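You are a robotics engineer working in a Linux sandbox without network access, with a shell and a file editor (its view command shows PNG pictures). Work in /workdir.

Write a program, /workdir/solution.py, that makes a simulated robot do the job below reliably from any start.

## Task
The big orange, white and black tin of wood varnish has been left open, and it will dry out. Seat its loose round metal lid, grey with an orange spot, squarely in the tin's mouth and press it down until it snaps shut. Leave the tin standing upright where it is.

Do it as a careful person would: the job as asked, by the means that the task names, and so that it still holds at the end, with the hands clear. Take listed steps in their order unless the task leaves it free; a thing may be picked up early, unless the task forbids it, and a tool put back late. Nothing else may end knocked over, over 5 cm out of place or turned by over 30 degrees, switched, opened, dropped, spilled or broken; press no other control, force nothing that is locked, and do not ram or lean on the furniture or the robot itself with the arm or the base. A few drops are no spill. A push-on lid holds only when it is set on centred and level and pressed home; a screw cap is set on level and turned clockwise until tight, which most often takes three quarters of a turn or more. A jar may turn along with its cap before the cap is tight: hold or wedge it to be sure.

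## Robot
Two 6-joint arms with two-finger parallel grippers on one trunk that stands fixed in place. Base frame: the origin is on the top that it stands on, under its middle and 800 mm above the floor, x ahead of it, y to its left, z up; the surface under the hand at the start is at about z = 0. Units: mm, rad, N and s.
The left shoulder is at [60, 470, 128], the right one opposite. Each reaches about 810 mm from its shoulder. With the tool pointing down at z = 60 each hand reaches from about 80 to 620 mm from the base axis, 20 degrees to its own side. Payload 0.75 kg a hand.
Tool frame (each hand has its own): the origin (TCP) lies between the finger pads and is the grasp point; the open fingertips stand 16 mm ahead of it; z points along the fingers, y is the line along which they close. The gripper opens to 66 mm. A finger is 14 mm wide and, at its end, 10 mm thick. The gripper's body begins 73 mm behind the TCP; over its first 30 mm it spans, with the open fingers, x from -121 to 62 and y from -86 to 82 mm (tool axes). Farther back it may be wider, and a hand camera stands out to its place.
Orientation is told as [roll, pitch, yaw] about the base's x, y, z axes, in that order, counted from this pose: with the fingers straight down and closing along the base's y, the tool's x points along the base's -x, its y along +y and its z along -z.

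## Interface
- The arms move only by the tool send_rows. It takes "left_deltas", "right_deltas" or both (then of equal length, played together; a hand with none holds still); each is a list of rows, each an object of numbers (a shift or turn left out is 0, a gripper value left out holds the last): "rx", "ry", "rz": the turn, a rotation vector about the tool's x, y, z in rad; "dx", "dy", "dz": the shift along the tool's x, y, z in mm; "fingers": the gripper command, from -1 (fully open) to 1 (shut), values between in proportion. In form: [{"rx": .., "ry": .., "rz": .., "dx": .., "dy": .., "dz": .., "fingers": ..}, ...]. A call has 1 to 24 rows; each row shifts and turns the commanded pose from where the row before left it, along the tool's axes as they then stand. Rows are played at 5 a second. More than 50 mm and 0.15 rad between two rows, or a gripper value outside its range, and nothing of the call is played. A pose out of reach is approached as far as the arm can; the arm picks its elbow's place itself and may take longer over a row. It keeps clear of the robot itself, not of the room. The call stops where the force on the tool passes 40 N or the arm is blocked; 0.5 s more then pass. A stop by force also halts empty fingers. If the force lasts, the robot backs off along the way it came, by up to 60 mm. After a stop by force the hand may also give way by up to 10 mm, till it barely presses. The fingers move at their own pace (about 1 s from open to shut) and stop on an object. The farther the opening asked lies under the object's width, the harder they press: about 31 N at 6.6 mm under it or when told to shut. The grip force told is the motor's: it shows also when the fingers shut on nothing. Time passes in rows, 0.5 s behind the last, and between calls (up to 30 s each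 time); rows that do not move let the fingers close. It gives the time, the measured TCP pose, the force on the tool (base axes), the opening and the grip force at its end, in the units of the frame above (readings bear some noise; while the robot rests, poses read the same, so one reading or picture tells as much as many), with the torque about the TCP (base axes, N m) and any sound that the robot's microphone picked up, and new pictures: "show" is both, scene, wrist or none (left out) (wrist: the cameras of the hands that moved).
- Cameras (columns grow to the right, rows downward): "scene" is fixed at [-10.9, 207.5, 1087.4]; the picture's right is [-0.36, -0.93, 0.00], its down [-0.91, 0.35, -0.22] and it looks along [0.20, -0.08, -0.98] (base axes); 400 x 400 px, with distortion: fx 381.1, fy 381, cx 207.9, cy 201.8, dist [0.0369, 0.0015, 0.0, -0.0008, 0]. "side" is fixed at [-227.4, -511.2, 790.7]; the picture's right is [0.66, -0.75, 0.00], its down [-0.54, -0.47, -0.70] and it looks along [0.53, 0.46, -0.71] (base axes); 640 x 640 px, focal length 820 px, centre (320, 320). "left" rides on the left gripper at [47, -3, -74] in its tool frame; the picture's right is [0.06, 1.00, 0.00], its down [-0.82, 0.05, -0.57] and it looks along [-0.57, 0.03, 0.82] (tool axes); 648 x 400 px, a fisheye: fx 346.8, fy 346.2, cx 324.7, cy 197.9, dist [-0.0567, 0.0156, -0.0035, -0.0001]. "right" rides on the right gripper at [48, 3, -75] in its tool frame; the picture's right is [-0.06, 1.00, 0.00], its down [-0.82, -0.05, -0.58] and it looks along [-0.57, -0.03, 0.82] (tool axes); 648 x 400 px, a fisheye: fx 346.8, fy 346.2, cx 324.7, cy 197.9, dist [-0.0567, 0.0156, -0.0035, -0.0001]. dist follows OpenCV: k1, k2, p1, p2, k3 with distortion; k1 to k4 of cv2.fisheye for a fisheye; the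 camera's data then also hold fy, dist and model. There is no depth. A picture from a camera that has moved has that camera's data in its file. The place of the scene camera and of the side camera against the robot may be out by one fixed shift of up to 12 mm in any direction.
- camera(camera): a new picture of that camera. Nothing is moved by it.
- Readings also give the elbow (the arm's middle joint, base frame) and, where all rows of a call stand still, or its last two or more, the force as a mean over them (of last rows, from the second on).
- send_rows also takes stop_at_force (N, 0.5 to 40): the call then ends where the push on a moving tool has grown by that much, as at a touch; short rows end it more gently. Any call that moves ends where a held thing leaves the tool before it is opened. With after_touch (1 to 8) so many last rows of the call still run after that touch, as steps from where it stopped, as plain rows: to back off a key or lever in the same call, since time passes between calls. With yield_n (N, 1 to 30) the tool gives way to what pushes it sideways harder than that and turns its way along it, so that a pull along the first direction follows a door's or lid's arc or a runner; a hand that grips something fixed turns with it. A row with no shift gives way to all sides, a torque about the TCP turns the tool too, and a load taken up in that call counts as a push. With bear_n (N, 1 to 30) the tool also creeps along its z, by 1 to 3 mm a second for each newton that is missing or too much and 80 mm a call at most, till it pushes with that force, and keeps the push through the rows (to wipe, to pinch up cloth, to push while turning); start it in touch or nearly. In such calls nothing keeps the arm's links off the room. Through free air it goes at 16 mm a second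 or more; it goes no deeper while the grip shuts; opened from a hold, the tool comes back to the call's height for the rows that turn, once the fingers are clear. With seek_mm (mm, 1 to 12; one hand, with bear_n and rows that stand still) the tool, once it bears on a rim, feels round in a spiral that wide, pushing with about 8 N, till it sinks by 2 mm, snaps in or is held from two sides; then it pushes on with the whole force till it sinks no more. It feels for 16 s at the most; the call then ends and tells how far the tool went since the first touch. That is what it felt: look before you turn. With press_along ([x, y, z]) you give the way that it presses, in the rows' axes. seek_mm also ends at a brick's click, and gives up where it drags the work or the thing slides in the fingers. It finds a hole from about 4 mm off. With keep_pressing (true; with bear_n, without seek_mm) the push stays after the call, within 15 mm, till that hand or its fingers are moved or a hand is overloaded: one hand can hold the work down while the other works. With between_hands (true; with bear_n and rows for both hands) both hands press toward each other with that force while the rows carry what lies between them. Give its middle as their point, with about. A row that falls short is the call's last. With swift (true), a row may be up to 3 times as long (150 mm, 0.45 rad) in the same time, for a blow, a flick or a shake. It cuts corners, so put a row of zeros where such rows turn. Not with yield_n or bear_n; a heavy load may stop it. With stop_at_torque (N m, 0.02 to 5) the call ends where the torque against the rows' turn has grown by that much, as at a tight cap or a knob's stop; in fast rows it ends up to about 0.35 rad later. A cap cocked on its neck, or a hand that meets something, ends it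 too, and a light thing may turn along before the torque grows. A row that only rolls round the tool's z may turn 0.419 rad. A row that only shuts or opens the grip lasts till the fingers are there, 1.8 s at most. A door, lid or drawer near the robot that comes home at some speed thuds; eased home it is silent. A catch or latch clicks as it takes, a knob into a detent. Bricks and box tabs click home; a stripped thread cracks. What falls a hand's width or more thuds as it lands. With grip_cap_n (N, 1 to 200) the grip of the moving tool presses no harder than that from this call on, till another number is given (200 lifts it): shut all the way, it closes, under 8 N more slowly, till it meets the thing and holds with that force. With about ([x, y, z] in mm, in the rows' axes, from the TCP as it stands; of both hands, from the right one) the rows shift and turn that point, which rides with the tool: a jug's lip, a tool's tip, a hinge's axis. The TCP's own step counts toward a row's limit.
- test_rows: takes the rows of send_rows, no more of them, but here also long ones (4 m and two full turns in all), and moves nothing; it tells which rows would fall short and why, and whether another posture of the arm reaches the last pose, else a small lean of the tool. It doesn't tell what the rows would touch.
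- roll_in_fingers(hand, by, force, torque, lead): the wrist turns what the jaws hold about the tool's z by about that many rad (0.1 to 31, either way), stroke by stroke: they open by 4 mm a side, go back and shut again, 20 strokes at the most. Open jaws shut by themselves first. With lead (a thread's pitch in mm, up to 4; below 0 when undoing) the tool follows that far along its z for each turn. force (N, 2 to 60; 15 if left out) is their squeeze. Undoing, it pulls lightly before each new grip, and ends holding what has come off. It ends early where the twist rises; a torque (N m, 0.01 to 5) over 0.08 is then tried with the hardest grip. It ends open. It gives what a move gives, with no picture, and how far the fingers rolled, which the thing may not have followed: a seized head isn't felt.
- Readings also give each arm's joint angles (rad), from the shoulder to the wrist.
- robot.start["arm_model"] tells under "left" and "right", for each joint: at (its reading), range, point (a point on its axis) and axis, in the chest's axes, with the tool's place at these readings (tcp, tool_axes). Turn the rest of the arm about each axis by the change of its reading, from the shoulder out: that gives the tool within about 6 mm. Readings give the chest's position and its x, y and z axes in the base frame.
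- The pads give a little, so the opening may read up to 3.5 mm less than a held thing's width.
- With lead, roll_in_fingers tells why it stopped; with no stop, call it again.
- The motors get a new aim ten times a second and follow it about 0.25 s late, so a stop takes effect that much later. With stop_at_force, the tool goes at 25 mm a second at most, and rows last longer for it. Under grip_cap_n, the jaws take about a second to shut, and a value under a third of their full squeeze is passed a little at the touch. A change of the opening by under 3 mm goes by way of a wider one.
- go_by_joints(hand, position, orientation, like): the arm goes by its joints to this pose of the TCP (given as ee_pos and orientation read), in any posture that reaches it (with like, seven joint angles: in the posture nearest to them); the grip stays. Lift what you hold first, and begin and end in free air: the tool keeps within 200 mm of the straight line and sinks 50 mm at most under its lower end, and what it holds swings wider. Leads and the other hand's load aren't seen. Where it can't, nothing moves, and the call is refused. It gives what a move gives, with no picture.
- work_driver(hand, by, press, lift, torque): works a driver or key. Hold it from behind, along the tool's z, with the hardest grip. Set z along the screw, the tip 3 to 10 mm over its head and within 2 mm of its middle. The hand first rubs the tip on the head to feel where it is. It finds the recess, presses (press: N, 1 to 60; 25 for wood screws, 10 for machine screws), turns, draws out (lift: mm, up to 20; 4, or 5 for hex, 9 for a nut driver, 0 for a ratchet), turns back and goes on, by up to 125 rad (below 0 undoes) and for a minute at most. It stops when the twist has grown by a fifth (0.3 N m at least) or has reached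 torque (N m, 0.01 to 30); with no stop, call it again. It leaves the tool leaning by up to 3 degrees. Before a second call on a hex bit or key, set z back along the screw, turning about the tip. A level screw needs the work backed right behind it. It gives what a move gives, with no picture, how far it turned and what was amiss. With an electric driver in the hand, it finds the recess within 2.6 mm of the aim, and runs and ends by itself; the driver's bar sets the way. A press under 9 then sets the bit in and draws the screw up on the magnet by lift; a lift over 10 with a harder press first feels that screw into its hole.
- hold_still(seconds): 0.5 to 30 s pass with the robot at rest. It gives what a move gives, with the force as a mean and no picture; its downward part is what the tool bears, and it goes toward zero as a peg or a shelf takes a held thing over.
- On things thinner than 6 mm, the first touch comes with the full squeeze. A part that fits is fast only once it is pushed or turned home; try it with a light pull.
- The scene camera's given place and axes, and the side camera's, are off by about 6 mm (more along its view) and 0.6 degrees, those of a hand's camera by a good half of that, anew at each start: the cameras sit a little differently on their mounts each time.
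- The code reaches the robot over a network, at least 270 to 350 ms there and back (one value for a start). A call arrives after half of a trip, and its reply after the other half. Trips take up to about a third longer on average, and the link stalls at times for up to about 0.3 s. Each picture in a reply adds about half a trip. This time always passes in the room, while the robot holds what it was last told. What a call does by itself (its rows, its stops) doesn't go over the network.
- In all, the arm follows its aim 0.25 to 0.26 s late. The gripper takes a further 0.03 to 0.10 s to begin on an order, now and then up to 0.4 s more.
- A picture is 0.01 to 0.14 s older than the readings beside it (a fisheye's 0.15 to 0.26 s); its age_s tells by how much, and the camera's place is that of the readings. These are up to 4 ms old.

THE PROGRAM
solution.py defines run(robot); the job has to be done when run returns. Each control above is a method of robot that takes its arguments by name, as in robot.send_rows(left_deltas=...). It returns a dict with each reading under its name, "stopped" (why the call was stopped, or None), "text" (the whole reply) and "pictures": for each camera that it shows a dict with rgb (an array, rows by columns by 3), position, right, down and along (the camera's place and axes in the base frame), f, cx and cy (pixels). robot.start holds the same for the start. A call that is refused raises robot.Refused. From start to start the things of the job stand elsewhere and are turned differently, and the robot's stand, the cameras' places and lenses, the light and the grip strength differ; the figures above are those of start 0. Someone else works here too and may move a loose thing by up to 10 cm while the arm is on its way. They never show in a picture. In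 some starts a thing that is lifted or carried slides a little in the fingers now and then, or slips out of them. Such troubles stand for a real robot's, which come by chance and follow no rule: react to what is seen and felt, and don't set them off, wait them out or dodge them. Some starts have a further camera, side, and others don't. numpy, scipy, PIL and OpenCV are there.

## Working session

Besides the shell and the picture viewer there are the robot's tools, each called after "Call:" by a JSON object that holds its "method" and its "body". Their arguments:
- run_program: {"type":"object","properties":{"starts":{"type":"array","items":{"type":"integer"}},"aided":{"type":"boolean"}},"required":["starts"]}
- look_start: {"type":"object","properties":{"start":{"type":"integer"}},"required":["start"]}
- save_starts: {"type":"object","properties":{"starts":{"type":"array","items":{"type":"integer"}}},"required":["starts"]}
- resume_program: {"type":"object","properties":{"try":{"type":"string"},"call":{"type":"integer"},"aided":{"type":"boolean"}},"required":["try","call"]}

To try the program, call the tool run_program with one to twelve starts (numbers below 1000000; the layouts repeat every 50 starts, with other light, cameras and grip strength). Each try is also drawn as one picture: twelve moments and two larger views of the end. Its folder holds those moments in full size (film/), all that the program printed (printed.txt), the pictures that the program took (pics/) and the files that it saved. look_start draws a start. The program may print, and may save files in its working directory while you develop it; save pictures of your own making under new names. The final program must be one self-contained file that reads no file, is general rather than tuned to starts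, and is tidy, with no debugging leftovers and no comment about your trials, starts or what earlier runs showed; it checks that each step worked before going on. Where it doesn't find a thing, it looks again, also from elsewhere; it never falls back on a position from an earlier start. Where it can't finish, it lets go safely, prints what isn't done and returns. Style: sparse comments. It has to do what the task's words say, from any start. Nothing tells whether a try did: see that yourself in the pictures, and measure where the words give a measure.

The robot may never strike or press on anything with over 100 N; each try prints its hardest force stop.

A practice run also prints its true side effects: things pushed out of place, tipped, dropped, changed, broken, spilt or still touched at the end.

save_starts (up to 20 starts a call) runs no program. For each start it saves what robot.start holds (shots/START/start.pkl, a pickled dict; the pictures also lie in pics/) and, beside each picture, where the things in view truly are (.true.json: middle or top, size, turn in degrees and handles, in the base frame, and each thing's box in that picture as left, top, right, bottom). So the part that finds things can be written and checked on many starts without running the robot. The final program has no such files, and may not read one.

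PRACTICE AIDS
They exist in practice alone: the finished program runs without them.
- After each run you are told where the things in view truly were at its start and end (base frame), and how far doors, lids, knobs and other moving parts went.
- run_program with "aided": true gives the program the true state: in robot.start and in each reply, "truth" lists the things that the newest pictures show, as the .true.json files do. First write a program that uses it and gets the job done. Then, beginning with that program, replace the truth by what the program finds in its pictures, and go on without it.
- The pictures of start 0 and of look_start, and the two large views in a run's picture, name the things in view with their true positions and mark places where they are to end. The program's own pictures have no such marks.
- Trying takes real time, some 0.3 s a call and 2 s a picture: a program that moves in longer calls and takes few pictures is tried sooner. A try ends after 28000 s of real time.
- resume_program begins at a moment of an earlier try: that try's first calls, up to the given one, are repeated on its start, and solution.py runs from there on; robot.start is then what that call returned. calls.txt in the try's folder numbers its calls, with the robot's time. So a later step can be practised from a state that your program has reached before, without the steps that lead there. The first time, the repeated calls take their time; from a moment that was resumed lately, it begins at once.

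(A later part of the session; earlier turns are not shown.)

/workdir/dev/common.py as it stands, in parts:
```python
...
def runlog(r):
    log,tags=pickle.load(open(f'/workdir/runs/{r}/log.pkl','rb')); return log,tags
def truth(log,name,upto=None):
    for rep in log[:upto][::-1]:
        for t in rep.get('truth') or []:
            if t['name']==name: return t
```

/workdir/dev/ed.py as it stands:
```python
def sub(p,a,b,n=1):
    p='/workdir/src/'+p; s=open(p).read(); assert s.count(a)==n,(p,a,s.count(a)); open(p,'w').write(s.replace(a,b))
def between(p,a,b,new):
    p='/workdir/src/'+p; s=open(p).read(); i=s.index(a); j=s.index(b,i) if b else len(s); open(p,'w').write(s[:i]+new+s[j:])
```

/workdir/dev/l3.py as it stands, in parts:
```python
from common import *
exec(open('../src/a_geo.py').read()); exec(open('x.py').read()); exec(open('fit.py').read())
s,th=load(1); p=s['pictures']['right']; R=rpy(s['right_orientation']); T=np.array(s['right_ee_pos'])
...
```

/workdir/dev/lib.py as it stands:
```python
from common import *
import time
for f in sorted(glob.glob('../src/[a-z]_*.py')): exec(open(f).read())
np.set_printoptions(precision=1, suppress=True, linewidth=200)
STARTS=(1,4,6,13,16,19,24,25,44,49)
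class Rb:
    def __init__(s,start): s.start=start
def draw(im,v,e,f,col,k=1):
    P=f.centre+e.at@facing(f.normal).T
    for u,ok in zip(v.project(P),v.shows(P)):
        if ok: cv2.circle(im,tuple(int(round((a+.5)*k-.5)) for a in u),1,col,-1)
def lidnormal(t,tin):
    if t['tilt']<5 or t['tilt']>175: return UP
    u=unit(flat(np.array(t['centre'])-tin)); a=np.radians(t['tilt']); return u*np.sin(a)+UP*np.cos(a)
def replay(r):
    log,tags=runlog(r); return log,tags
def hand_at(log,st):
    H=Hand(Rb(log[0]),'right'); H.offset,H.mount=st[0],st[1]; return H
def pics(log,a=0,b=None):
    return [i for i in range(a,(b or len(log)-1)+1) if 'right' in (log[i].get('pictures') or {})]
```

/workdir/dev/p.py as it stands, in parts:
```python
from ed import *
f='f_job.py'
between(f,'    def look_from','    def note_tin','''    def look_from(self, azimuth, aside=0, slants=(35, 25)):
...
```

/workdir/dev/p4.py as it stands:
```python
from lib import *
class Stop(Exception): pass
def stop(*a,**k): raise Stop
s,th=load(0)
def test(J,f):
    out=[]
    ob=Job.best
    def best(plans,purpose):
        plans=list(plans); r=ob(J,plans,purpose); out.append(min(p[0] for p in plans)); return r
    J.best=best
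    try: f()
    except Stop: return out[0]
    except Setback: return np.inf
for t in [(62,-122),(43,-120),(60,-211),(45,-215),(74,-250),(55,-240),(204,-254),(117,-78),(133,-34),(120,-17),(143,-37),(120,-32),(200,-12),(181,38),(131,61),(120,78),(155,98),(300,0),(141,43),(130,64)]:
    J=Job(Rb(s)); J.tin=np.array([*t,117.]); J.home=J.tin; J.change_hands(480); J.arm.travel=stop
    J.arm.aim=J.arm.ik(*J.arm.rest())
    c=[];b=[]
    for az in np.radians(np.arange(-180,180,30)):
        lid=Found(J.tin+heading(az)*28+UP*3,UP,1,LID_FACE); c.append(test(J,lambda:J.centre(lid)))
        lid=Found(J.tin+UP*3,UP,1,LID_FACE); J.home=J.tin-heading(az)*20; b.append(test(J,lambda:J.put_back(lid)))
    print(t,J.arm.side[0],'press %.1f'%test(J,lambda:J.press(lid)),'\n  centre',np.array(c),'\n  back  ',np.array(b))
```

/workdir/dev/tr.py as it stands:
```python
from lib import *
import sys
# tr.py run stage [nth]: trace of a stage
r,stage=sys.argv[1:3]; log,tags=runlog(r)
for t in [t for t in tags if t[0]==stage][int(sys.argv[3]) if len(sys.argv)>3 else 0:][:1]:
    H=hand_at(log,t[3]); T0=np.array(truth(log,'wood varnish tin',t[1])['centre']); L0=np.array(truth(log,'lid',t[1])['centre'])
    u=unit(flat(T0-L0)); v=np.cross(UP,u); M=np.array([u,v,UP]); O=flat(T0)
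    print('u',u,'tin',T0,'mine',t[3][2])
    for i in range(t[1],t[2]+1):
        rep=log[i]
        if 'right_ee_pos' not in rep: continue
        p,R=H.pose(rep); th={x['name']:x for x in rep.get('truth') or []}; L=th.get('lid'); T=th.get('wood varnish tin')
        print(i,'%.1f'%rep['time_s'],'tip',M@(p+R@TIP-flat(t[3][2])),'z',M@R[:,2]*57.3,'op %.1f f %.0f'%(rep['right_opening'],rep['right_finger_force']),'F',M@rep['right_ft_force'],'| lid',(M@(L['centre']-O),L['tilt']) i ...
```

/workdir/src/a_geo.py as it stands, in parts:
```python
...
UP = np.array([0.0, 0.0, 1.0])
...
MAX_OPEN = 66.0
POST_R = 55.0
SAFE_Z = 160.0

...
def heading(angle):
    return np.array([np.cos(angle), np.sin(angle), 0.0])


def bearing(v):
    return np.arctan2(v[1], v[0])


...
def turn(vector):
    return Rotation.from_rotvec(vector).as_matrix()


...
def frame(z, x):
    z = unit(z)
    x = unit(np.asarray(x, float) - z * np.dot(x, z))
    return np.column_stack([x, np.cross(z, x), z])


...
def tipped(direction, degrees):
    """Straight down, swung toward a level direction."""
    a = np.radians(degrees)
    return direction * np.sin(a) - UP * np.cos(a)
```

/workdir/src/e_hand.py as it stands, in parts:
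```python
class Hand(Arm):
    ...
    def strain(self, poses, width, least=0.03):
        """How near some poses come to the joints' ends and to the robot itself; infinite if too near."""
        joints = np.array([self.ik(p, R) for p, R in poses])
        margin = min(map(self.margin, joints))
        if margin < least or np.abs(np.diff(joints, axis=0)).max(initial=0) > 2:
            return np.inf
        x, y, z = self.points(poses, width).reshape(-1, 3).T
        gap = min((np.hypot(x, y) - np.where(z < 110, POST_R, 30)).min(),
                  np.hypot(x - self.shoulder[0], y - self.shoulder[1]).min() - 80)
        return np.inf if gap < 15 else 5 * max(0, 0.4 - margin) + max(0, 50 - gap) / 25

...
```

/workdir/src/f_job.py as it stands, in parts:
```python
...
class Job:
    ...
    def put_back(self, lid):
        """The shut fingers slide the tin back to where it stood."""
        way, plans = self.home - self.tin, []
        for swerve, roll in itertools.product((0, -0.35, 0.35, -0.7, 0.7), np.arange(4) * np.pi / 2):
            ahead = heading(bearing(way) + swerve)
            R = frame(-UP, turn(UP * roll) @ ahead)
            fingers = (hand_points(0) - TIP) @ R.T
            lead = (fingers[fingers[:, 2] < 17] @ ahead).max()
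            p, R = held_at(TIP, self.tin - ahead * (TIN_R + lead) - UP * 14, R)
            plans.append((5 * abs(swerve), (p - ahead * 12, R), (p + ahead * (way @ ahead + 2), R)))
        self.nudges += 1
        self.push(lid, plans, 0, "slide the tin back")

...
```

```bash
cd /workdir/dev; cat > e1_.py <<'E'
from ed import *
sub('e_hand.py','''        gap = min((np.hypot(x, y) - np.where(z < 110, POST_R, 30)).min(),
                  np.hypot(x - self.shoulder[0], y - self.shoulder[1]).min() - 80)
''','''        post = np.hypot(x + POST_SLANT * np.maximum(z - 100, 0), y) - np.interp(z, (65, 110), (POST_R, 22))
        gap = min(post.min(), np.hypot(x - self.shoulder[0], y - self.shoulder[1]).min() - 80)
''')
sub('a_geo.py','POST_R = 55.0\n','POST_R, POST_SLANT = 55.0, 0.33  # the camera post between the arms leans back\n')
sub('f_job.py','''        for swerve, roll in itertools.product((0, -0.35, 0.35, -0.7, 0.7), np.arange(4) * np.pi / 2):
            ahead = heading(bearing(way) + swerve)
            R = frame(-UP, turn(UP * roll) @ ahead)
''','''        for swerve, roll, lean in itertools.product((0, -0.35, 0.35, -0.7, 0.7), np.arange(4) * np.pi / 2, (0, 12)):
            ahead = heading(bearing(way) + swerve)
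            R = frame(tipped(-ahead, lean), turn(UP * roll) @ ahead)
''')
sub('f_job.py','''            plans.append((5 * abs(swerve), (p - ahead * 12, R),''','''            plans.append((5 * abs(swerve) + lean / 12, (p - ahead * 12, R),''')
E
python3 e1_.py; rm e1_.py; python3 p4.py | head -36; ./b.sh spy.py
```

```text
(62, -122) r press 0.2 
  centre [2.  0.4 0.2 0.2 0.2 0.3 0.2 0.4 1.5 3.4 inf 3.8] 
  back   [2.4 0.4 0.2 0.2 0.2 0.1 0.1 0.2 0.2 1.5 4.2 2.1]
(43, -120) r press 0.3 
  centre [2.3 0.9 0.2 0.5 0.7 0.7 0.2 0.9 2.1 4.  inf 4. ] 
  back   [2.8 0.9 0.2 0.2 0.2 0.1 0.1 0.3 0.6 2.5 6.  4.2]
(60, -211) r press 0.2 
  centre [0.3 0.2 1.  0.9 1.  0.2 0.2 0.3 0.9 0.9 1.1 0.3] 
  back   [0.2 0.2 0.4 0.3 0.4 0.1 0.1 0.2 0.2 0.2 0.6 0.2]
(45, -215) r press 0.2 
  centre [0.3 0.2 1.2 1.1 1.  0.3 0.2 0.3 0.9 1.5 1.4 0.3] 
  back   [0.2 0.2 0.6 0.4 0.4 0.1 0.1 0.2 0.2 0.6 0.8 0.2]
(74, -250) r press 0.2 
  centre [0.3 1.5 3.6 inf 3.1 0.9 0.2 0.3 0.8 0.9 1.  0.3] 
  back   [0.2 0.3 2.1 2.2 2.1 0.1 0.1 0.2 0.1 0.2 0.2 0.2]
(55, -240) r press 0.2 
  centre [0.3 0.8 2.9 inf 3.  1.  0.2 0.3 0.9 1.  1.3 0.3] 
  back   [0.2 0.2 1.6 1.4 1.5 0.1 0.1 0.2 0.2 0.2 0.2 0.2]
(204, -254) r press 0.1 
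  centre [0.2 0.8 0.9 1.  0.2 0.2 0.3 0.8 0.8 0.8 0.3 0.2] 
  back   [0.1 0.2 0.2 0.4 0.1 0.1 0.1 0.1 0.1 0.1 0.1 0.1]
(117, -78) r press 0.2 
  centre [3.  0.8 0.2 0.1 0.2 0.2 0.2 0.3 0.9 1.2 3.3 inf] 
  back   [1.5 0.7 0.2 0.1 0.1 0.1 0.1 0.2 0.2 0.2 1.  2.1]
(133, -34) r press 0.2 
  centre [inf 1.9 0.2 0.1 0.2 0.2 0.2 0.3 1.6 2.3 1.7 4. ] 
  back   [2.1 1.  0.2 0.1 0.1 0.1 0.2 0.2 0.5 0.7 0.5 1.4]
(120, -17) r press 0.2 
  centre [inf 2.8 0.9 0.3 0.2 0.2 0.2 0.5 1.8 3.6 2.6 4.9] 
  back   [4.  1.9 0.2 0.2 0.2 0.1 0.2 0.2 1.2 1.2 1.4 2.3]
(143, -37) r press 0.2 
  centre [3.7 1.5 0.2 0.1 0.2 0.2 0.2 0.3 1.7 2.2 1.3 1.4] 
  back   [1.3 0.5 0.2 0.1 0.1 0.1 0.1 0.2 0.5 0.6 0.2 1.1]
(120, -32) r press 0.2 
  centre [inf 2.4 0.6 0.1 0.2 0.2 0.2 0.3 1.5 2.6 3.5 4.4] 
  back   [2.6 1.6 0.2 0.2 0.2 0.1 0.2 0.2 0.5 0.8 1.  2.4]
```

Call:
{"method": "run_program", "body": {"starts": [35,5,12,37,36,8], "aided": true}}

```text
start 35: the program ran to its end; ended at 381 s after 114 calls; force stops 0; side effects: none; picture: runs/023_start35/film.png
truly, at the start (base frame, mm): wood varnish tin middle [131.0, 61.0, 59.0], turned 25.0 degrees; lid of the green paint middle [270.0, 195.0, 45.0], turned 180.0 degrees; lid of the blue paint middle [350.0, 195.0, 45.0], turned 180.0 degrees; red elbow wire middle [557.0, -2.0, 147.0]; pot of green paint middle [270.0, 195.0, 24.0], turned 180.0 degrees; teach arm upper link middle [563.0, 8.0, 127.0], turned to -0.0 degrees (shut 0.0, open 60.0); teach arm fore link middle [554.0, -18.0, 90.0], turned to 0.0 degrees (shut 0.0, open 100.0); pot of blue paint middle [350.0, 195.0, 24.0], turned 180.0 degrees; lid of the red paint middle [430.0, 195.0, 45.0], turned 180.0 degrees; lid middle [200.0, -55.0, 2.0],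 turned 180.0 degrees; rinsing glass middle [265.0, 305.0, 46.0], turned 180.0 degrees; pot of red paint middle [430.0, 195.0, 24.0], turned 180.0 degrees; teach arm hand middle [549.0, -1.0, 38.0], turned to 0.0 degrees (shut 0.0, open 110.0); model table middle [310.0, 425.0, 51.0], turned 172.0 degrees; teach arm swivel middle [587.0, 33.0, 85.0], turned to -0.0 degrees (shut 0.0, open -45.0); red art brush middle [425.0, 265.0, 5.0], turned 3.0 degrees
truly, at the end (base frame, mm): wood varnish tin middle [130.0, 60.0, 59.0], turned 23.0 degrees; model table middle [310.0, 425.0, 51.0], turned 172.0 degrees; paint mixing cup middle [260.0, 535.0, 23.0], turned 180.0 degrees; model stool middle [480.0, 390.0, 38.0], turned -168.0 degrees; rinsing glass middle [265.0, 305.0, 46.0], turned 180.0 degrees; plywood offcut middle [410.0, 595.0, 5.0], turned -145.0 degrees; beeswax block middle [275.0, 640.0, 11.0], turned -85.0 degrees; small wooden chair middle [627.0, -431.0, 165.0], turned 174.0 degrees; blue art brush middle [430.0, 305.0, 5.0], turned -3.0 degrees; plywood offcut middle [385.0, 650.0, 5.0], turned 160.0 degrees; lid of the blue paint middle [350.0, 195.0, 45.0], turned 180.0 degrees; lid of the green paint middle [270.0, 195.0, 45.0], turned 180.0 degrees; red art brush middle [425.0, 265.0, 5.0], turned 3.0 degrees; lid of the red paint middle [430.0, 195.0, 45.0], turned 180.0 degrees; pot of blue paint middle [350.0, 195.0, 24.0], turned 180.0 degrees; pot of green paint middle [270.0, 195.0, 24.0], turned 180.0 degrees
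truly, parts that move: teach arm upper link turns from 0 (shut) to 60 (open) degrees: -0 at the start, -0 to -0 on the way, -0 at the end; teach arm fore link turns from 0 (shut) to 100 (open) degrees: 0 at the start, 0 to 0 on the way, 0 at the end; teach arm hand turns from 0 (shut) to 110 (open) degrees: 0 at the start, 0 to 0 on the way, 0 at the end; teach arm swivel turns from 0 (shut) to -45 (open) degrees: -0 at the start, -0 to -0 on the way, -0 at the end; turntable plate turns from 0 (shut) to 90 (open) degrees: 0 at the start, 0 to 0 on the way, 0 at the end
Setback: the looks at the tin don't agree
Setback: the looks at the tin don't agree
Setback: the looks at the tin don't agree
The lid is shut, and the tin stands where it stood.
drag rais lay cent pres put_

start 5: the program ran to its end; ended at 266 s after 78 calls; force stops 0; side effects: none; picture: runs/023_start5/film.png
truly, at the start (base frame, mm): wood varnish tin middle [181.0, 38.0, 59.0], turned -139.0 degrees; lid of the blue paint middle [350.0, 195.0, 45.0], turned 180.0 degrees; lid of the green paint middle [270.0, 195.0, 45.0], turned 180.0 degrees; lid of the red paint middle [430.0, 195.0, 45.0], turned 180.0 degrees; pot of blue paint middle [350.0, 195.0, 24.0], turned 180.0 degrees; pot of green paint middle [270.0, 195.0, 24.0], turned 180.0 degrees; pot of red paint middle [430.0, 195.0, 24.0], turned 180.0 degrees; lid middle [214.0, -25.0, 49.0], turned -159.0 degrees; rinsing glass middle [265.0, 305.0, 46.0], turned 180.0 degrees; stirring stick middle [480.0, 145.0, 2.0], turned -4.0 degrees; red elbow wire middle [557.0, -2.0, 147.0]; green elbow wire middle [557.0, -1.0, 142.0]; teach arm upper link middle [563.0, 8.0, 127.0], turned to -0.0 degrees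 (shut 0.0, open 60.0); red art brush middle [425.0, 265.0, 5.0], turned 3.0 degrees; teach arm fore link middle [554.0, -18.0, 90.0], turned to 0.0 degrees (shut 0.0, open 100.0); blue art brush middle [430.0, 305.0, 5.0], turned -3.0 degrees
truly, at the end (base frame, mm): wood varnish tin middle [176.0, 42.0, 59.0], turned -137.0 degrees; model table middle [310.0, 425.0, 51.0], turned 172.0 degrees; paint mixing cup middle [260.0, 535.0, 23.0], turned 180.0 degrees; model stool middle [480.0, 390.0, 38.0], turned -168.0 degrees; rinsing glass middle [265.0, 305.0, 46.0], turned 180.0 degrees; small wooden chair middle [627.0, -431.0, 165.0], turned 174.0 degrees; beeswax block middle [275.0, 640.0, 11.0], turned -85.0 degrees; blue art brush middle [430.0, 305.0, 5.0], turned -3.0 degrees; lid of the blue paint middle [350.0, 195.0, 45.0], turned 180.0 degrees; lid of the green paint middle [270.0, 195.0, 45.0], turned 180.0 degrees; red art brush middle [425.0, 265.0, 5.0], turned 3.0 degrees; lid of the red paint middle [430.0, 195.0, 45.0], turned 180.0 degrees; pot of blue paint middle [350.0, 195.0, 24.0], turned 180.0 degrees; pot of green paint middle [270.0, 195.0, 24.0], turned 180.0 degrees; turntable plate middle [623.0, -441.0, 72.0], turned to 0.0 degrees (shut 0.0, open 90.0); pot of red paint middle [430.0, 195.0, 24.0], turned 180.0 degrees
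truly, parts that move: teach arm upper link turns from 0 (shut) to 60 (open) degrees: -0 at the start, -0 to -0 on the way, -0 at the end; teach arm fore link turns from 0 (shut) to 100 (open) degrees: 0 at the start, 0 to 0 on the way, 0 at the end; teach arm hand turns from 0 (shut) to 110 (open) degrees: 0 at the start, 0 to 0 on the way, 0 at the end; teach arm swivel turns from 0 (shut) to -45 (open) degrees: -0 at the start, -0 to -0 on the way, -0 at the end; turntable plate turns from 0 (shut) to 90 (open) degrees: 0 at the start, 0 to 0 on the way, 0 at the end
Setback: the looks at the tin don't agree
The lid is shut, and the tin stands where it stood.
take lay cent pres

start 12: the program ran to its end; ended at 262 s after 115 calls; force stops 0; side effects: none; picture: runs/023_start12/film.png
truly, at the start (base frame, mm): wood varnish tin middle [62.0, -122.0, 59.0], turned -81.0 degrees; plywood offcut middle [410.0, 495.0, 5.0], turned -145.0 degrees; model table middle [310.0, 325.0, 51.0], turned 172.0 degrees; plywood offcut middle [385.0, 550.0, 5.0], turned 160.0 degrees; paint mixing cup middle [260.0, 435.0, 23.0], turned -180.0 degrees; beeswax block middle [275.0, 540.0, 11.0], turned -85.0 degrees; battery charger middle [520.0, 550.0, 14.0], turned -90.0 degrees; model stool middle [480.0, 290.0, 38.0], turned -168.0 degrees; sanding block middle [425.0, 660.0, 15.0], turned -176.0 degrees; sponge middle [275.0, 655.0, 16.0]; charging lead middle [602.0, 310.0, 2.0]; blue art brush middle [430.0, 205.0, 5.0], turned -3.0 degrees; rinsing glass middle [265.0, 205.0, 46.0], turned 180.0 degrees; red art brush middle [425.0, 165.0, 5.0], turned 3.0 degrees; small wooden chair middle [627.0, -531.0, 165.0], turned 174.0 degrees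; lid of the red paint middle [430.0, 95.0, 45.0], turned 180.0 degrees
truly, at the end (base frame, mm): wood varnish tin middle [36.0, -110.0, 59.0], turned -83.0 degrees; model table middle [310.0, 325.0, 51.0], turned 172.0 degrees; paint mixing cup middle [260.0, 435.0, 23.0], turned -180.0 degrees; beeswax block middle [275.0, 540.0, 11.0], turned -85.0 degrees; plywood offcut middle [410.0, 495.0, 5.0], turned -145.0 degrees; plywood offcut middle [385.0, 550.0, 5.0], turned 160.0 degrees; model stool middle [480.0, 290.0, 38.0], turned -168.0 degrees; small wooden chair middle [627.0, -531.0, 165.0], turned 174.0 degrees; sponge middle [275.0, 655.0, 16.0]; rinsing glass middle [265.0, 205.0, 46.0], turned 180.0 degrees; battery charger middle [520.0, 550.0, 14.0], turned -90.0 degrees; sanding block middle [425.0, 660.0, 15.0], turned -176.0 degrees; turntable plate middle [624.0, -541.0, 72.0], turned to 0.0 degrees (shut 0.0, open 90.0); blue art brush middle [430.0, 205.0, 5.0], turned -3.0 degrees; red art brush middle [425.0, 165.0, 5.0], turned 3.0 degrees; lid of the green paint middle [270.0, 95.0, 45.0], turned 180.0 degrees
truly, parts that move: turntable plate turns from 0 (shut) to 90 (open) degrees: 0 at the start, 0 to 0 on the way, 0 at the end; teach arm fore link turns from 0 (shut) to 100 (open) degrees: 0 at the start, 0 to 0 on the way, 0 at the end; teach arm hand turns from 0 (shut) to 110 (open) degrees: 0 at the start, 0 to 0 on the way, 0 at the end; teach arm upper link turns from 0 (shut) to 60 (open) degrees: -0 at the start, -0 to -0 on the way, -0 at the end
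Setback: the lid didn't snap
Setback: the lid didn't snap
Setback: the lid didn't snap
Setback: the lid didn't snap
Not done: the lid is not shut on the tin.
drag rais lay cent pres pres pres pres

start 37: the program ran to its end; ended at 206 s after 79 calls; force stops 0; side effects: none; picture: runs/023_start37/film.png
truly, at the start (base frame, mm): wood varnish tin middle [143.0, -37.0, 59.0], turned -175.0 degrees; lid middle [288.0, -70.0, 2.0], turned -28.0 degrees; lid of the green paint middle [270.0, 195.0, 45.0], turned 180.0 degrees; lid of the blue paint middle [350.0, 195.0, 45.0], turned 180.0 degrees; pot of green paint middle [270.0, 195.0, 24.0], turned 180.0 degrees; pot of blue paint middle [350.0, 195.0, 24.0], turned 180.0 degrees; lid of the red paint middle [430.0, 195.0, 45.0], turned 180.0 degrees; teach arm upper link middle [563.0, 8.0, 127.0], turned to -0.0 degrees (shut 0.0, open 60.0); teach arm fore link middle [554.0, -17.0, 90.0], turned to 0.0 degrees (shut 0.0, open 100.0); pot of red paint middle [430.0, 195.0, 24.0], turned 180.0 degrees; stirring stick middle [480.0, 145.0, 2.0], turned -4.0 degrees; teach arm hand middle [549.0, -1.0, 38.0], turned to 0.0 degrees (shut 0.0, open 110.0); teach arm swivel middle [587.0, 33.0, 85.0], turned to -0.0 degrees (shut 0.0, open -45.0); rinsing glass middle [265.0, 305.0, 46.0], turned 180.0 degrees; red art brush middle [425.0, 265.0, 5.0], turned 3.0 degrees; yellow signal wire middle [619.0, -8.0, 68.0]
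truly, at the end (base frame, mm): wood varnish tin middle [138.0, -38.0, 59.0], turned -178.0 degrees; model table middle [310.0, 425.0, 51.0], turned 172.0 degrees; paint mixing cup middle [260.0, 535.0, 23.0], turned -180.0 degrees; model stool middle [480.0, 390.0, 38.0], turned -168.0 degrees; rinsing glass middle [265.0, 305.0, 46.0], turned 180.0 degrees; beeswax block middle [275.0, 640.0, 11.0], turned -85.0 degrees; small wooden chair middle [627.0, -431.0, 165.0], turned 174.0 degrees; blue art brush middle [430.0, 305.0, 5.0], turned -3.0 degrees; lid of the green paint middle [270.0, 195.0, 45.0], turned 180.0 degrees; lid of the blue paint middle [350.0, 195.0, 45.0], turned 180.0 degrees; red art brush middle [425.0, 265.0, 5.0], turned 3.0 degrees; lid of the red paint middle [430.0, 195.0, 45.0], turned 180.0 degrees; pot of green paint middle [270.0, 195.0, 24.0], turned 180.0 degrees; pot of blue paint middle [350.0, 195.0, 24.0], turned 180.0 degrees; turntable plate middle [624.0, -441.0, 72.0], turned to 0.0 degrees (shut 0.0, open 90.0); pot of red paint middle [430.0, 195.0, 24.0], turned 180.0 degrees
truly, parts that move: teach arm upper link turns from 0 (shut) to 60 (open) degrees: -0 at the start, -0 to -0 on the way, -0 at the end; teach arm fore link turns from 0 (shut) to 100 (open) degrees: 0 at the start, 0 to 0 on the way, 0 at the end; teach arm hand turns from 0 (shut) to 110 (open) degrees: 0 at the start, 0 to 0 on the way, 0 at the end; teach arm swivel turns from 0 (shut) to -45 (open) degrees: -0 at the start, -0 to -0 on the way, -0 at the end; turntable plate turns from 0 (shut) to 90 (open) degrees: 0 at the start, 0 to 0 on the way, 0 at the end
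The lid is shut, and the tin stands where it stood.
drag rais lay cent pres put_

start 36: the program ran to its end; ended at 386 s after 123 calls; force stops 0; side effects: none; picture: runs/023_start36/film.png
truly, at the start (base frame, mm): wood varnish tin middle [162.0, 76.0, 59.0], turned 148.0 degrees; lid of the blue paint middle [350.0, 195.0, 45.0], turned 180.0 degrees; lid of the green paint middle [270.0, 195.0, 45.0], turned 180.0 degrees; pot of blue paint middle [350.0, 195.0, 24.0], turned 180.0 degrees; pot of green paint middle [270.0, 195.0, 24.0], turned 180.0 degrees; lid of the red paint middle [430.0, 195.0, 45.0], turned 180.0 degrees; red elbow wire middle [557.0, -2.0, 147.0]; pot of red paint middle [430.0, 195.0, 24.0], turned 180.0 degrees; teach arm upper link middle [563.0, 8.0, 127.0], turned to -0.0 degrees (shut 0.0, open 60.0); rinsing glass middle [265.0, 305.0, 46.0], turned 180.0 degrees; teach arm fore link middle [554.0, -18.0, 90.0], turned to 0.0 degrees (shut 0.0, open 100.0); lid middle [200.0, -55.0, 2.0], turned 180.0 degrees; red art brush middle [425.0, 265.0, 5.0], turned 3.0 degrees; teach arm hand middle [549.0, -1.0, 38.0], turned to 0.0 degrees (shut 0.0, open 110.0); stirring stick middle [480.0, 145.0, 2.0], turned -4.0 degrees; teach arm swivel middle [587.0, 33.0, 85.0], turned to -0.0 degrees (shut 0.0, open -45.0)
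truly, at the end (base frame, mm): wood varnish tin middle [158.0, 83.0, 59.0], turned 142.0 degrees; model table middle [310.0, 425.0, 51.0], turned 172.0 degrees; paint mixing cup middle [260.0, 535.0, 23.0], turned 180.0 degrees; rinsing glass middle [265.0, 305.0, 46.0], turned 180.0 degrees; model stool middle [480.0, 390.0, 38.0], turned -168.0 degrees; plywood offcut middle [410.0, 595.0, 5.0], turned -145.0 degrees; beeswax block middle [275.0, 640.0, 11.0], turned -85.0 degrees; small wooden chair middle [627.0, -431.0, 165.0], turned 174.0 degrees; blue art brush middle [430.0, 305.0, 5.0], turned -3.0 degrees; lid of the green paint middle [270.0, 195.0, 45.0], turned 180.0 degrees; lid of the blue paint middle [350.0, 195.0, 45.0], turned 180.0 degrees; plywood offcut middle [385.0, 650.0, 5.0], turned 160.0 degrees; red art brush middle [425.0, 265.0, 5.0], turned 3.0 degrees; lid of the red paint middle [430.0, 195.0, 45.0], turned 180.0 degrees; pot of green paint middle [270.0, 195.0, 24.0], turned 180.0 degrees; pot of blue paint middle [350.0, 195.0, 24.0], turned 180.0 degrees
truly, parts that move: teach arm upper link turns from 0 (shut) to 60 (open) degrees: -0 at the start, -0 to -0 on the way, -0 at the end; teach arm fore link turns from 0 (shut) to 100 (open) degrees: 0 at the start, 0 to 0 on the way, 0 at the end; teach arm hand turns from 0 (shut) to 110 (open) degrees: 0 at the start, 0 to 0 on the way, 0 at the end; teach arm swivel turns from 0 (shut) to -45 (open) degrees: -0 at the start, -0 to -0 on the way, -0 at the end; turntable plate turns from 0 (shut) to 90 (open) degrees: 0 at the start, 0 to 0 on the way, 0 at the end
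Setback: the looks at the tin don't agree
Setback: the looks at the tin don't agree
Setback: the looks at the tin don't agree
The lid is shut, and the tin stands where it stood.
drag rais lay cent pres put_ put_ put_

start 8: the program ran to its end; ended at 112 s after 38 calls; force stops 0; side effects: none; picture: runs/023_start8/film.png
truly, at the start (base frame, mm): wood varnish tin middle [179.0, -58.0, 59.0], turned -129.0 degrees; lid of the blue paint middle [350.0, 145.0, 45.0], turned 180.0 degrees; lid of the green paint middle [270.0, 145.0, 45.0], turned 180.0 degrees; lid of the red paint middle [430.0, 145.0, 45.0], turned 180.0 degrees; lid middle [200.0, -105.0, 119.0], turned 180.0 degrees; pot of blue paint middle [350.0, 145.0, 24.0], turned 180.0 degrees; pot of green paint middle [270.0, 145.0, 24.0], turned 180.0 degrees; red elbow wire middle [557.0, -52.0, 147.0]; green elbow wire middle [557.0, -51.0, 142.0]; pot of red paint middle [430.0, 145.0, 24.0], turned 180.0 degrees; teach arm upper link middle [563.0, -42.0, 127.0], turned to -0.0 degrees (shut 0.0, open 60.0); stirring stick middle [480.0, 95.0, 2.0], turned -4.0 degrees; teach arm fore link middle [554.0, -68.0, 90.0], turned to 0.0 degrees (shut 0.0, open 100.0); red wrist wire middle [540.0, -56.0, 48.0]; teach arm swivel middle [587.0, -17.0, 85.0], turned to -0.0 degrees (shut 0.0, open -45.0); teach arm hand middle [549.0, -51.0, 38.0], turned to 0.0 degrees (shut 0.0, open 110.0)
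truly, at the end (base frame, mm): wood varnish tin middle [178.0, -53.0, 59.0], turned -128.0 degrees; model table middle [310.0, 375.0, 51.0], turned 172.0 degrees; paint mixing cup middle [260.0, 485.0, 23.0], turned 180.0 degrees; model stool middle [480.0, 340.0, 38.0], turned -168.0 degrees; plywood offcut middle [410.0, 545.0, 5.0], turned -145.0 degrees; rinsing glass middle [265.0, 255.0, 46.0], turned 180.0 degrees; plywood offcut middle [385.0, 600.0, 5.0], turned 160.0 degrees; small wooden chair middle [627.0, -481.0, 165.0], turned 174.0 degrees; blue art brush middle [430.0, 255.0, 5.0], turned -3.0 degrees; battery charger middle [520.0, 600.0, 14.0], turned -90.0 degrees; turntable plate middle [623.0, -491.0, 72.0], turned to 0.0 degrees (shut 0.0, open 90.0); lid of the green paint middle [270.0, 145.0, 45.0], turned 180.0 degrees; lid of the blue paint middle [350.0, 145.0, 45.0], turned 180.0 degrees; red art brush middle [425.0, 215.0, 5.0], turned 3.0 degrees; sanding block middle [425.0, 710.0, 15.0], turned -176.0 degrees; lid of the red paint middle [430.0, 145.0, 45.0], turned 180.0 degrees
truly, parts that move: teach arm upper link turns from 0 (shut) to 60 (open) degrees: -0 at the start, -0 to -0 on the way, -0 at the end; teach arm fore link turns from 0 (shut) to 100 (open) degrees: 0 at the start, 0 to 0 on the way, 0 at the end; teach arm swivel turns from 0 (shut) to -45 (open) degrees: -0 at the start, -0 to -0 on the way, -0 at the end; teach arm hand turns from 0 (shut) to 110 (open) degrees: 0 at the start, 0 to 0 on the way, 0 at the end; turntable plate turns from 0 (shut) to 90 (open) degrees: 0 at the start, 0 to 0 on the way, 0 at the end
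The lid is shut, and the tin stands where it stood.
cent pres
```

```bash
cd /workdir/dev; for s in 12 35 36 5 37 8; do echo == $s; cat ../runs/023_start$s/stages.txt; done; sed -i 's/u=unit(flat(T0-L0));/u=unit(flat(T0-L0)) if apart(T0,L0)>4 else np.array([1.,0,0]);/' tr.py;  python3 tr.py 023_start12 press | cut -c1-200
```

```text
== 12
prepare 7 off [ 0.  -0.4 -0.7  2.8  1.2  1.5]
survey 8 F [137.6 -31.7   3. ] t1 home [-1.3  0.1] | [138. -33.   2.] t0
look_close 9 fix [ 2.1  1.8 -0. ] 0.95
drag 16 
survey 19 F [109.7 -24.4   3. ] t1 home [-1.   0.7] | [111. -26.   2.] t0
look_close 21 fix [ 3.3  3.7 -0.8] 0.87
raise_flat 34 open 2.4
lay 43 
survey 46 F [ 13.6 -17.6 120. ] t0 home [-21.7   3.6] | [ 14. -18. 119.] t0
look_close 47 fix [ 1.4  0.8 -0.5] 0.92
centre 51 
survey 53 F [  0.4   0.1 120. ] t0 home [-26.8  10.8] | [  1.   0. 119.] t0
look_close 57 fix [ 0.3 -1.3  0.3] 0.92
press 69 
survey 71 F [ -0.2   0.3 120. ] t0 home [-27.4   9.7] | [  0.   0. 119.] t0
look_close 72 fix [0.8 0.1 0.6] 0.92
press 84 
survey 86 F [ -0.3   0.3 120. ] t0 home [-26.4  10. ] | [  0.   0. 119.] t0
look_close 87 fix [-0.3  0.   1. ] 0.92
press 98 
survey 100 F [ -0.2   0.5 120. ] t0 home [-27.   10.1] | [  0.   0. 119.] t0
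look_close 101 fix [ 0.4 -0.1  1.1] 0.92
press 112 
== 35
prepare 8 off [-0.  -0.3 -0.2  0.6 -1.1  2. ]
survey 10 F [  70.8 -114.4    3. ] t0 home [4.6 0.4] | [  69. -116.    2.] t0
look_close 12 fix [-7.3 -2.  -0.5] 0.86
drag 19 
survey 22 F [ 60.4 -94.7   3. ] t1 home [4.5 0.6] | [ 59. -96.   2.] t0
look_close 24 fix [-6.3 -1.3 -1.9] 0.85
raise_flat 37 open 2.6
lay 46 
survey 49 F [ 12.2 -30.8 120. ] t0 home [-8.3 13.9] | [ 12. -32. 119.] t0
prepare 57 off [-0.  -0.9  0.  -1.2  1.3 -1.9]
prepare 66 off [ 0.  -0.2 -0.7 -1.8  2.3 -0. ]
prepare 74 off [ 0.  -0.9  0.4 -1.5  1.7 -1. ]
prepare 83 off [-0.  -0.5 -0.3 -1.5  1.9 -1.1]
survey 84 F [ 12.  -31.3 120. ] t0 home [-7.5 14.5] | [ 12. -32. 119.] t0
look_close 85 fix [-0.8  3.9  0.3] 0.92
centre 89 
survey 91 F [ -1.   -0.7 120. ] t0 home [-9.6 17.8] | [ -1.  -2. 119.] t0
look_close 92 fix [-0.3  0.9 -0.5] 0.92
HEARD 97 snap
press 104 
survey 106 F [ -0.2   0.6 120. ] t0 home [-9.9 17.7] | [  0.   0. 119.] t0
look_close 107 fix [0.5 2.4 0.6] 0.92
put_back 111 
survey 113 F [ -0.4   0.4 120. ] t0 home [1.  0.1] | [  0.   0. 119.] t0
== 36
prepare 7 off [-0.1 -0.1 -1.1  0.3 -3.   5.5]
prepare 15 off [-0.1 -0.8 -0.7  1.2 -4.3  4.9]
prepare 22 off [-0.3 -0.8 -1.6  3.3 -5.4  9.3]
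prepare 30 off [-0.  -0.4 -0.4 -0.2 -0.3  3.4]
survey 32 F [  35.9 -131.3    3. ] t1 home [ 1.2 -0.6] | [  38. -131.    2.] t0
look_close 33 fix [-0.   5.1 -2.2] 0.76
drag 40 
survey 42 F [  31.7 -104.8    3. ] t1 home [ 1.  -0.6] | [  34. -106.    2.] t0
look_close 44 fix [ 3.4  4.7 -2.4] 0.82
raise_flat 57 open 2.4
lay 66 
survey 69 F [ 16.4 -26.9 120. ] t0 home [-7.  17.9] | [ 17. -29. 119.] t0
prepare 76 off [-0.  -0.2 -0.1  3.9 -0.7  2.1]
survey 77 F [ 17.9 -27.5 120. ] t0 home [-6.2 17. ] | [ 17. -29. 119.] t0
look_close 78 fix [-1.  -0.1  1.4] 0.92
centre 82 
survey 84 F [ -0.3  -0.7 120. ] t0 home [-6.7 17.5] | [  0.  -1. 119.] t0
look_close 85 fix [ 0.1 -0.2  1.8] 0.92
HEARD 92 snap
press 98 
survey 101 F [ -0.2   0.5 120. ] t0 home [-5.3 17.5] | [  0.   0. 119.] t0
look_close 102 fix [-1.   0.8  1.9] 0.92
put_back 106 
survey 108 F [ -0.2   0.6 120. ] t0 home [-2.3  7.1] | [  0.   0. 119.] t0
look_close 109 fix [-1.3  0.9  1.7] 0.92
put_back 113 
survey 115 F [ -0.4   0.6 120. ] t0 home [-2.   6.2] | [  0.   0. 119.] t0
look_close 116 fix [-1.   0.7  1.9] 0.92
put_back 120 
survey 122 F [ -0.5   0.7 120. ] t0 home [-1.9  6.3] | [  0.   0. 119.] t0
== 5
prepare 9 off [ 0.  -0.2 -0.4  0.1  1.5  2.1]
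survey 17 F [ 33.4 -61.9  51.4] t72 home [-0.2  1.5] | [ 33. -63.  49.] t70
look_close 18 fix [ 1.3  0.2 -2.1] 0.85
take_leaning 23 open 2.4
lay 33 
survey 36 F [ 27.4 -17.1 120. ] t0 home [0.5 0.3] | [ 28. -18. 119.] t0
prepare 44 off [-0.  -0.2 -0.1 -0.6  2.6 -1.9]
prepare 53 off [-0.  -0.1 -0.1 -0.5  2.5 -1.5]
survey 54 F [ 27.6 -17.4 120. ] t0 home [ 0.7 -0.7] | [ 28. -18. 119.] t0
look_close 55 fix [-1.1  0.6  0.8] 0.92
centre 59 
survey 61 F [  0.1  -0.2 120. ] t0 home [-4.3  3.7] | [  0.  -1. 119.] t0
look_close 62 fix [-0.9 -0.1 -0.1] 0.92
HEARD 68 snap
press 75 
survey 77 F [ -0.3   0.6 120. ] t0 home [-4.7  3.4] | [  0.   0. 119.] t0
== 37
prepare 7 off [-0.  -0.1 -0.6 -1.8 -0.9  0.9]
survey 8 B [144.3 -34.2   3. ] t1 home [0.5 0.5] | [145. -33.   2.] t180
look_close 9 fix [-0.3 -1.2 -3.2] 0.89
drag 15 
survey 17 B [118.3  -9.1   3. ] t1 home [0.4 0.7] | [119.  -8.   2.] t180
look_close 18 fix [ 0.3  0.5 -1.3] 0.87
raise_flat 32 open 2.4
lay 42 
survey 45 F [ 20.1 -17.5 120. ] t0 home [-18.1   1.9] | [ 21. -18. 119.] t0
look_close 46 fix [ 0.9 -1.2  0.1] 0.92
centre 50 
survey 52 F [  0.3   0.2 120. ] t0 home [-20.    6.3] | [  1.   0. 119.] t0
look_close 53 fix [-0.2 -0.5  0.7] 0.92
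HEARD 59 snap
press 68 
survey 70 F [ -0.3   0.1 120. ] t0 home [-20.9   6.8] | [  0.   0. 119.] t0
look_close 72 fix [-1.8 -3.2  1.5] 0.91
put_back 76 
survey 78 F [ -0.5   0.3 120. ] t1 home [-5.1 -1.9] | [  0.   0. 119.] t0
== 8
prepare 9 off [-0.  -0.8 -0.2  3.5 -1.3 -0.4]
survey 12 F [ 20.5 -46.6 120. ] t0 home [ 1.8 -0.3] | [ 21. -47. 119.] t0
look_close 13 fix [-2.  -2.7  0.7] 0.92
centre 18 
survey 20 F [ -0.8  -0.6 120. ] t0 home [0.4 3.5] | [  0.  -1. 119.] t0
look_close 21 fix [-0.  -1.   1.2] 0.92
HEARD 26 snap
press 34 
survey 36 F [ -0.5   0.2 120. ] t0 home [0.  4.3] | [  0.   0. 119.] t0
u [1. 0. 0.] tin [  36. -111.   59.] mine [  27.9 -109.6  117. ]
54 156.2 tip [ 231.7 -150.6  278.6] z [  7.1  -1.1 -56.9] op 65.5 f 0 F [ 8.  10.1  6.1] | lid (array([  1.,   0., 119.]), 0) tin (array([ 0.,  0., 59.]), 0)
55 159.4 tip [ 275.3 -340.9  296.5] z [  0.9   1.2 -57.3] op 65.5 f 0 F [11.2  1.7  6.6] | lid  tin (array([ 0.,  0., 59.]), 0)
56 165.1 tip [ 21.4  -0.5 236.9] z [  0.3  -0.7 -57.3] op 0.1 f 20 F [  1.1 -14.2  -6.7] | lid (array([  1.,   0., 119.]), 0) tin (array([ 0.,  0., 59.]), 0)
57 166.7 tip [ -1.2   2.7 234.3] z [  0.6  -0.3 -57.3] op 0.1 f 20 F [  2.3 -10.   -4.3] | lid (array([  1.,   0., 119.]), 0) tin (array([ 0.,  0., 59.]), 0)
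58 169.8 tip [  1.8  -0.2 126.7] z [  0.2  -0.7 -57.3] op 0.1 f 20 F [-1.2  2.3  6.9] | lid (array([  1.,   0., 119.]), 0) tin (array([ 0.,  0., 59.]), 0)
59 170.9 tip [  1.9  -0.6 123.9] z [  0.3  -0.6 -57.3] op 0.1 f 20 F [-0.9  4.2  5.7] | lid (array([  1.,   0., 119.]), 0) tin (array([ 0.,  0., 59.]), 0)
60 172.1 tip [  2.   -0.8 122.3] z [  0.1  -0.5 -57.3] op 0.1 f 20 F [-1.1  6.6 11. ] | lid (array([  1.,   0., 119.]), 0) tin (array([ 0.,  0., 59.]), 0)
61 173.1 tip [  1.9  -0.8 122.3] z [ -0.   -0.5 -57.3] op 0.1 f 20 F [-0.9  8.5 16.4] | lid (array([  1.,   0., 119.]), 0) tin (array([ 0.,  0., 59.]), 0)
62 174.2 tip [  2.   -0.8 122.2] z [  0.   -0.4 -57.3] op 0.1 f 20 F [-0.5  7.6 17.3] | lid (array([  1.,   0., 119.]), 0) tin (array([ 0.,  0., 59.]), 0)
63 175.2 tip [  1.9  -0.6 122.3] z [  0.   -0.2 -57.3] op 0.1 f 20 F [-0.4  6.9 18.7] | lid (array([  1.,   0., 119.]), 0) tin (array([ 0.,  0., 59.]), 0)
64 176.3 tip [  2.   -0.6 122.3] z [ -0.    0.  -57.3] op 0.1 f 20 F [ 0.4  5.2 20.9] | lid (array([  1.,   0., 119.]), 0) tin (array([ 0.,  0., 59.]), 0)
65 177.3 tip [  2.   -0.6 122.2] z [  0.    0.2 -57.3] op 0.1 f 20 F [ 0.   3.6 23.6] | lid (array([  1.,   0., 119.]), 0) tin (array([ 0.,  0., 59.]), 0)
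66 178.3 tip [  2.   -0.4 122.2] z [ -0.    0.3 -57.3] op 0.1 f 20 F [-0.2  3.1 24.5] | lid (array([  1.,   0., 119.]), 0) tin (array([ 0.,  0., 59.]), 0)
67 179.4 tip [  2.   -0.3 122.2] z [ -0.1   0.8 -57.3] op 0.1 f 20 F [-0.5  3.4 27.3] | lid (array([  1.,   0., 119.]), 0) tin (array([ 0.,  0., 59.]), 0)
68 180.8 tip [  2.   -0.3 122.2] z [ -0.    0.9 -57.3] op 0.1 f 20 F [ 0.8  2.6 26.8] | lid (array([  1.,   0., 119.]), 0) tin (array([ 0.,  0., 59.]), 0)
69 182.9 tip [  2.   -1.8 148.8] z [  0.2   0.2 -57.3] op 0.1 f 20 F [ 0.2 -0.1 -8.7] | lid (array([  0.,   0., 119.]), 0) tin (array([ 0.,  0., 59.]), 0)
```

```bash
cd /workdir/dev; python3 - <<'E'
from lib import *
for r in ('023_start12','023_start37'):
    log,tags=runlog(r)
    print(r,[ (i,x.get('heard')) for i,x in enumerate(log) if 'snap' in str(x.get('text')) or x.get('heard')])
    print(truth(log,'lid'),truth(log,'wood varnish tin'))
log,tags=runlog('023_start12')
for i in range(44,54):
    x=log[i]; L=[t for t in x.get('truth') or [] if t['name'] in('lid','wood varnish tin')]
    print(i,x.get('right_ft_force'),[(t['centre'],t.get('turn'),t['tilt']) for t in L])
print(log[50]['text'])
print(set(k for x in log for k in x))
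E
tail -20 ../runs/023_start12/calls.txt | cut -c1-200; ls ../runs/023_start12
```

```text
023_start12 []
{'name': 'lid', 'centre': [36.0, -110.0, 119.0], 'size': [105.0, 105.0, 4.0], 'yaw': 148.0, 'tilt': 0, 'foot_top_z': [118.0, 121.0]} {'name': 'wood varnish tin', 'centre': [36.0, -110.0, 59.0], 'size': [106.0, 106.0, 117.0], 'yaw': -83.0, 'tilt': 0, 'foot_top_z': [0.0, 117.0]}
023_start37 [(59, 'snap')]
{'name': 'lid', 'centre': [138.0, -38.0, 119.0], 'size': [105.0, 105.0, 4.0], 'yaw': -38.0, 'tilt': 0, 'foot_top_z': [118.0, 121.0]} {'name': 'wood varnish tin', 'centre': [138.0, -38.0, 59.0], 'size': [106.0, 106.0, 117.0], 'yaw': -178.0, 'tilt': 0, 'foot_top_z': [0.0, 117.0]}
44 [-0.5, 2.0, -9.0] [([41.0, -118.0, 59.0], None, 0), ([55.0, -136.0, 119.0], None, 0)]
45 [4.2, -12.2, -6.5] [([41.0, -118.0, 59.0], None, 0), ([55.0, -136.0, 119.0], None, 0)]
46 [3.7, -11.3, -6.7] [([41.0, -118.0, 59.0], None, 0), ([55.0, -136.0, 119.0], None, 0)]
47 [-1.0, -9.8, -5.1] [([41.0, -118.0, 59.0], None, 0), ([55.0, -136.0, 119.0], None, 0)]
48 [0.6, 13.3, 4.1] [([41.0, -118.0, 59.0], None, 0), ([55.0, -136.0, 119.0], None, 0)]
49 [0.9, 1.1, 6.5] [([41.0, -118.0, 59.0], None, 0), ([55.0, -136.0, 119.0], None, 0)]
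50 [3.5, -15.5, -2.1] [([36.0, -111.0, 59.0], None, 0), ([37.0, -112.0, 119.0], None, 0)]
51 [-1.0, 15.5, 1.9] [([36.0, -111.0, 59.0], None, 0), ([37.0, -111.0, 119.0], None, 0)]
52 [-1.6, 0.8, -9.1] [([36.0, -111.0, 59.0], None, 0), ([37.0, -111.0, 119.0], None, 0)]
53 [-0.4, 1.7, -9.3] [([36.0, -111.0, 59.0], None, 0), ([37.0, -111.0, 119.0], None, 0)]
time_s: 142.5
left_ee_pos: [305.5, 448.6, 315.3]
left_orientation: [-0.004, -0.026, -0.002]
left_ft_force: [1.3, -0.8, -0.8]
left_torque: [0.01, 0.02, -0.02]
left_opening: 65.9
left_finger_force: 0.1
left_joint angles: [0.086, -0.349, 0.0, 1.634, 0.002, 1.833, 0.082]
left_elbow: [13.6, 471.4, 428.7]
right_ee_pos: [68.2, -146.4, 116.2]
right_orientation: [-0.035, 0.042, 2.269]
right_ft_force: [3.5, -15.5, -2.1]
right_torque: [0.24, 0.02, 0.01]
right_opening: 65.8
right_finger_force: 1.4
right_joint angles: [1.578, -0.037, 0.0, 2.0, -0.059, 1.19, -0.668]
right_elbow: [58.0, -423.2, 432.0]
right joints allow a turn about the tool's z of: [3.665, -2.269]
chest position: [-0.1, -0.1, 128.2]
chest axes: [[1.0, 0.0, 0.0], [0.0, 1.0, 0.0], [0.0, 0.0, 1.0]]
{'right_orientation', 'truth', 'right_finger_force', 'left_opening', 'chest position', 'right_mean force', 'left_ft_force', 'left_elbow', 'stopped', 'right_elbow', 'taken', 'left_finger_force', 'left_joint angles', 'time_s', 'left_ee_pos', 'left_torque', 'right_ee_pos', 'right_torque', 'right_opening', 'text', 'arm_model', 'chest axes', 'left_orientation', 'pictures', "left joints allow a turn about the tool's z of", "right joints allow a turn about the tool's z of", 'left_mean force', 'right_ft_force', 'right_joint angles'}
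96 226.4 s send_rows
97 227.9 s send_rows
98 229.9 s send_rows
99 232.0 s send_rows
100 234.5 s send_rows
101 237.6 s send_rows
102 240.7 s send_rows
103 241.7 s send_rows
104 242.8 s send_rows
105 243.8 s send_rows
106 244.8 s send_rows
107 245.9 s send_rows
108 246.9 s send_rows
109 248.0 s send_rows
110 249.0 s send_rows
111 250.4 s send_rows
112 252.4 s send_rows
113 254.5 s send_rows
114 260.2 s send_rows
115 261.4 s send_rows
calls.txt
film
film.png
log.pkl
pics
printed.txt
solution.py
stages.txt
```

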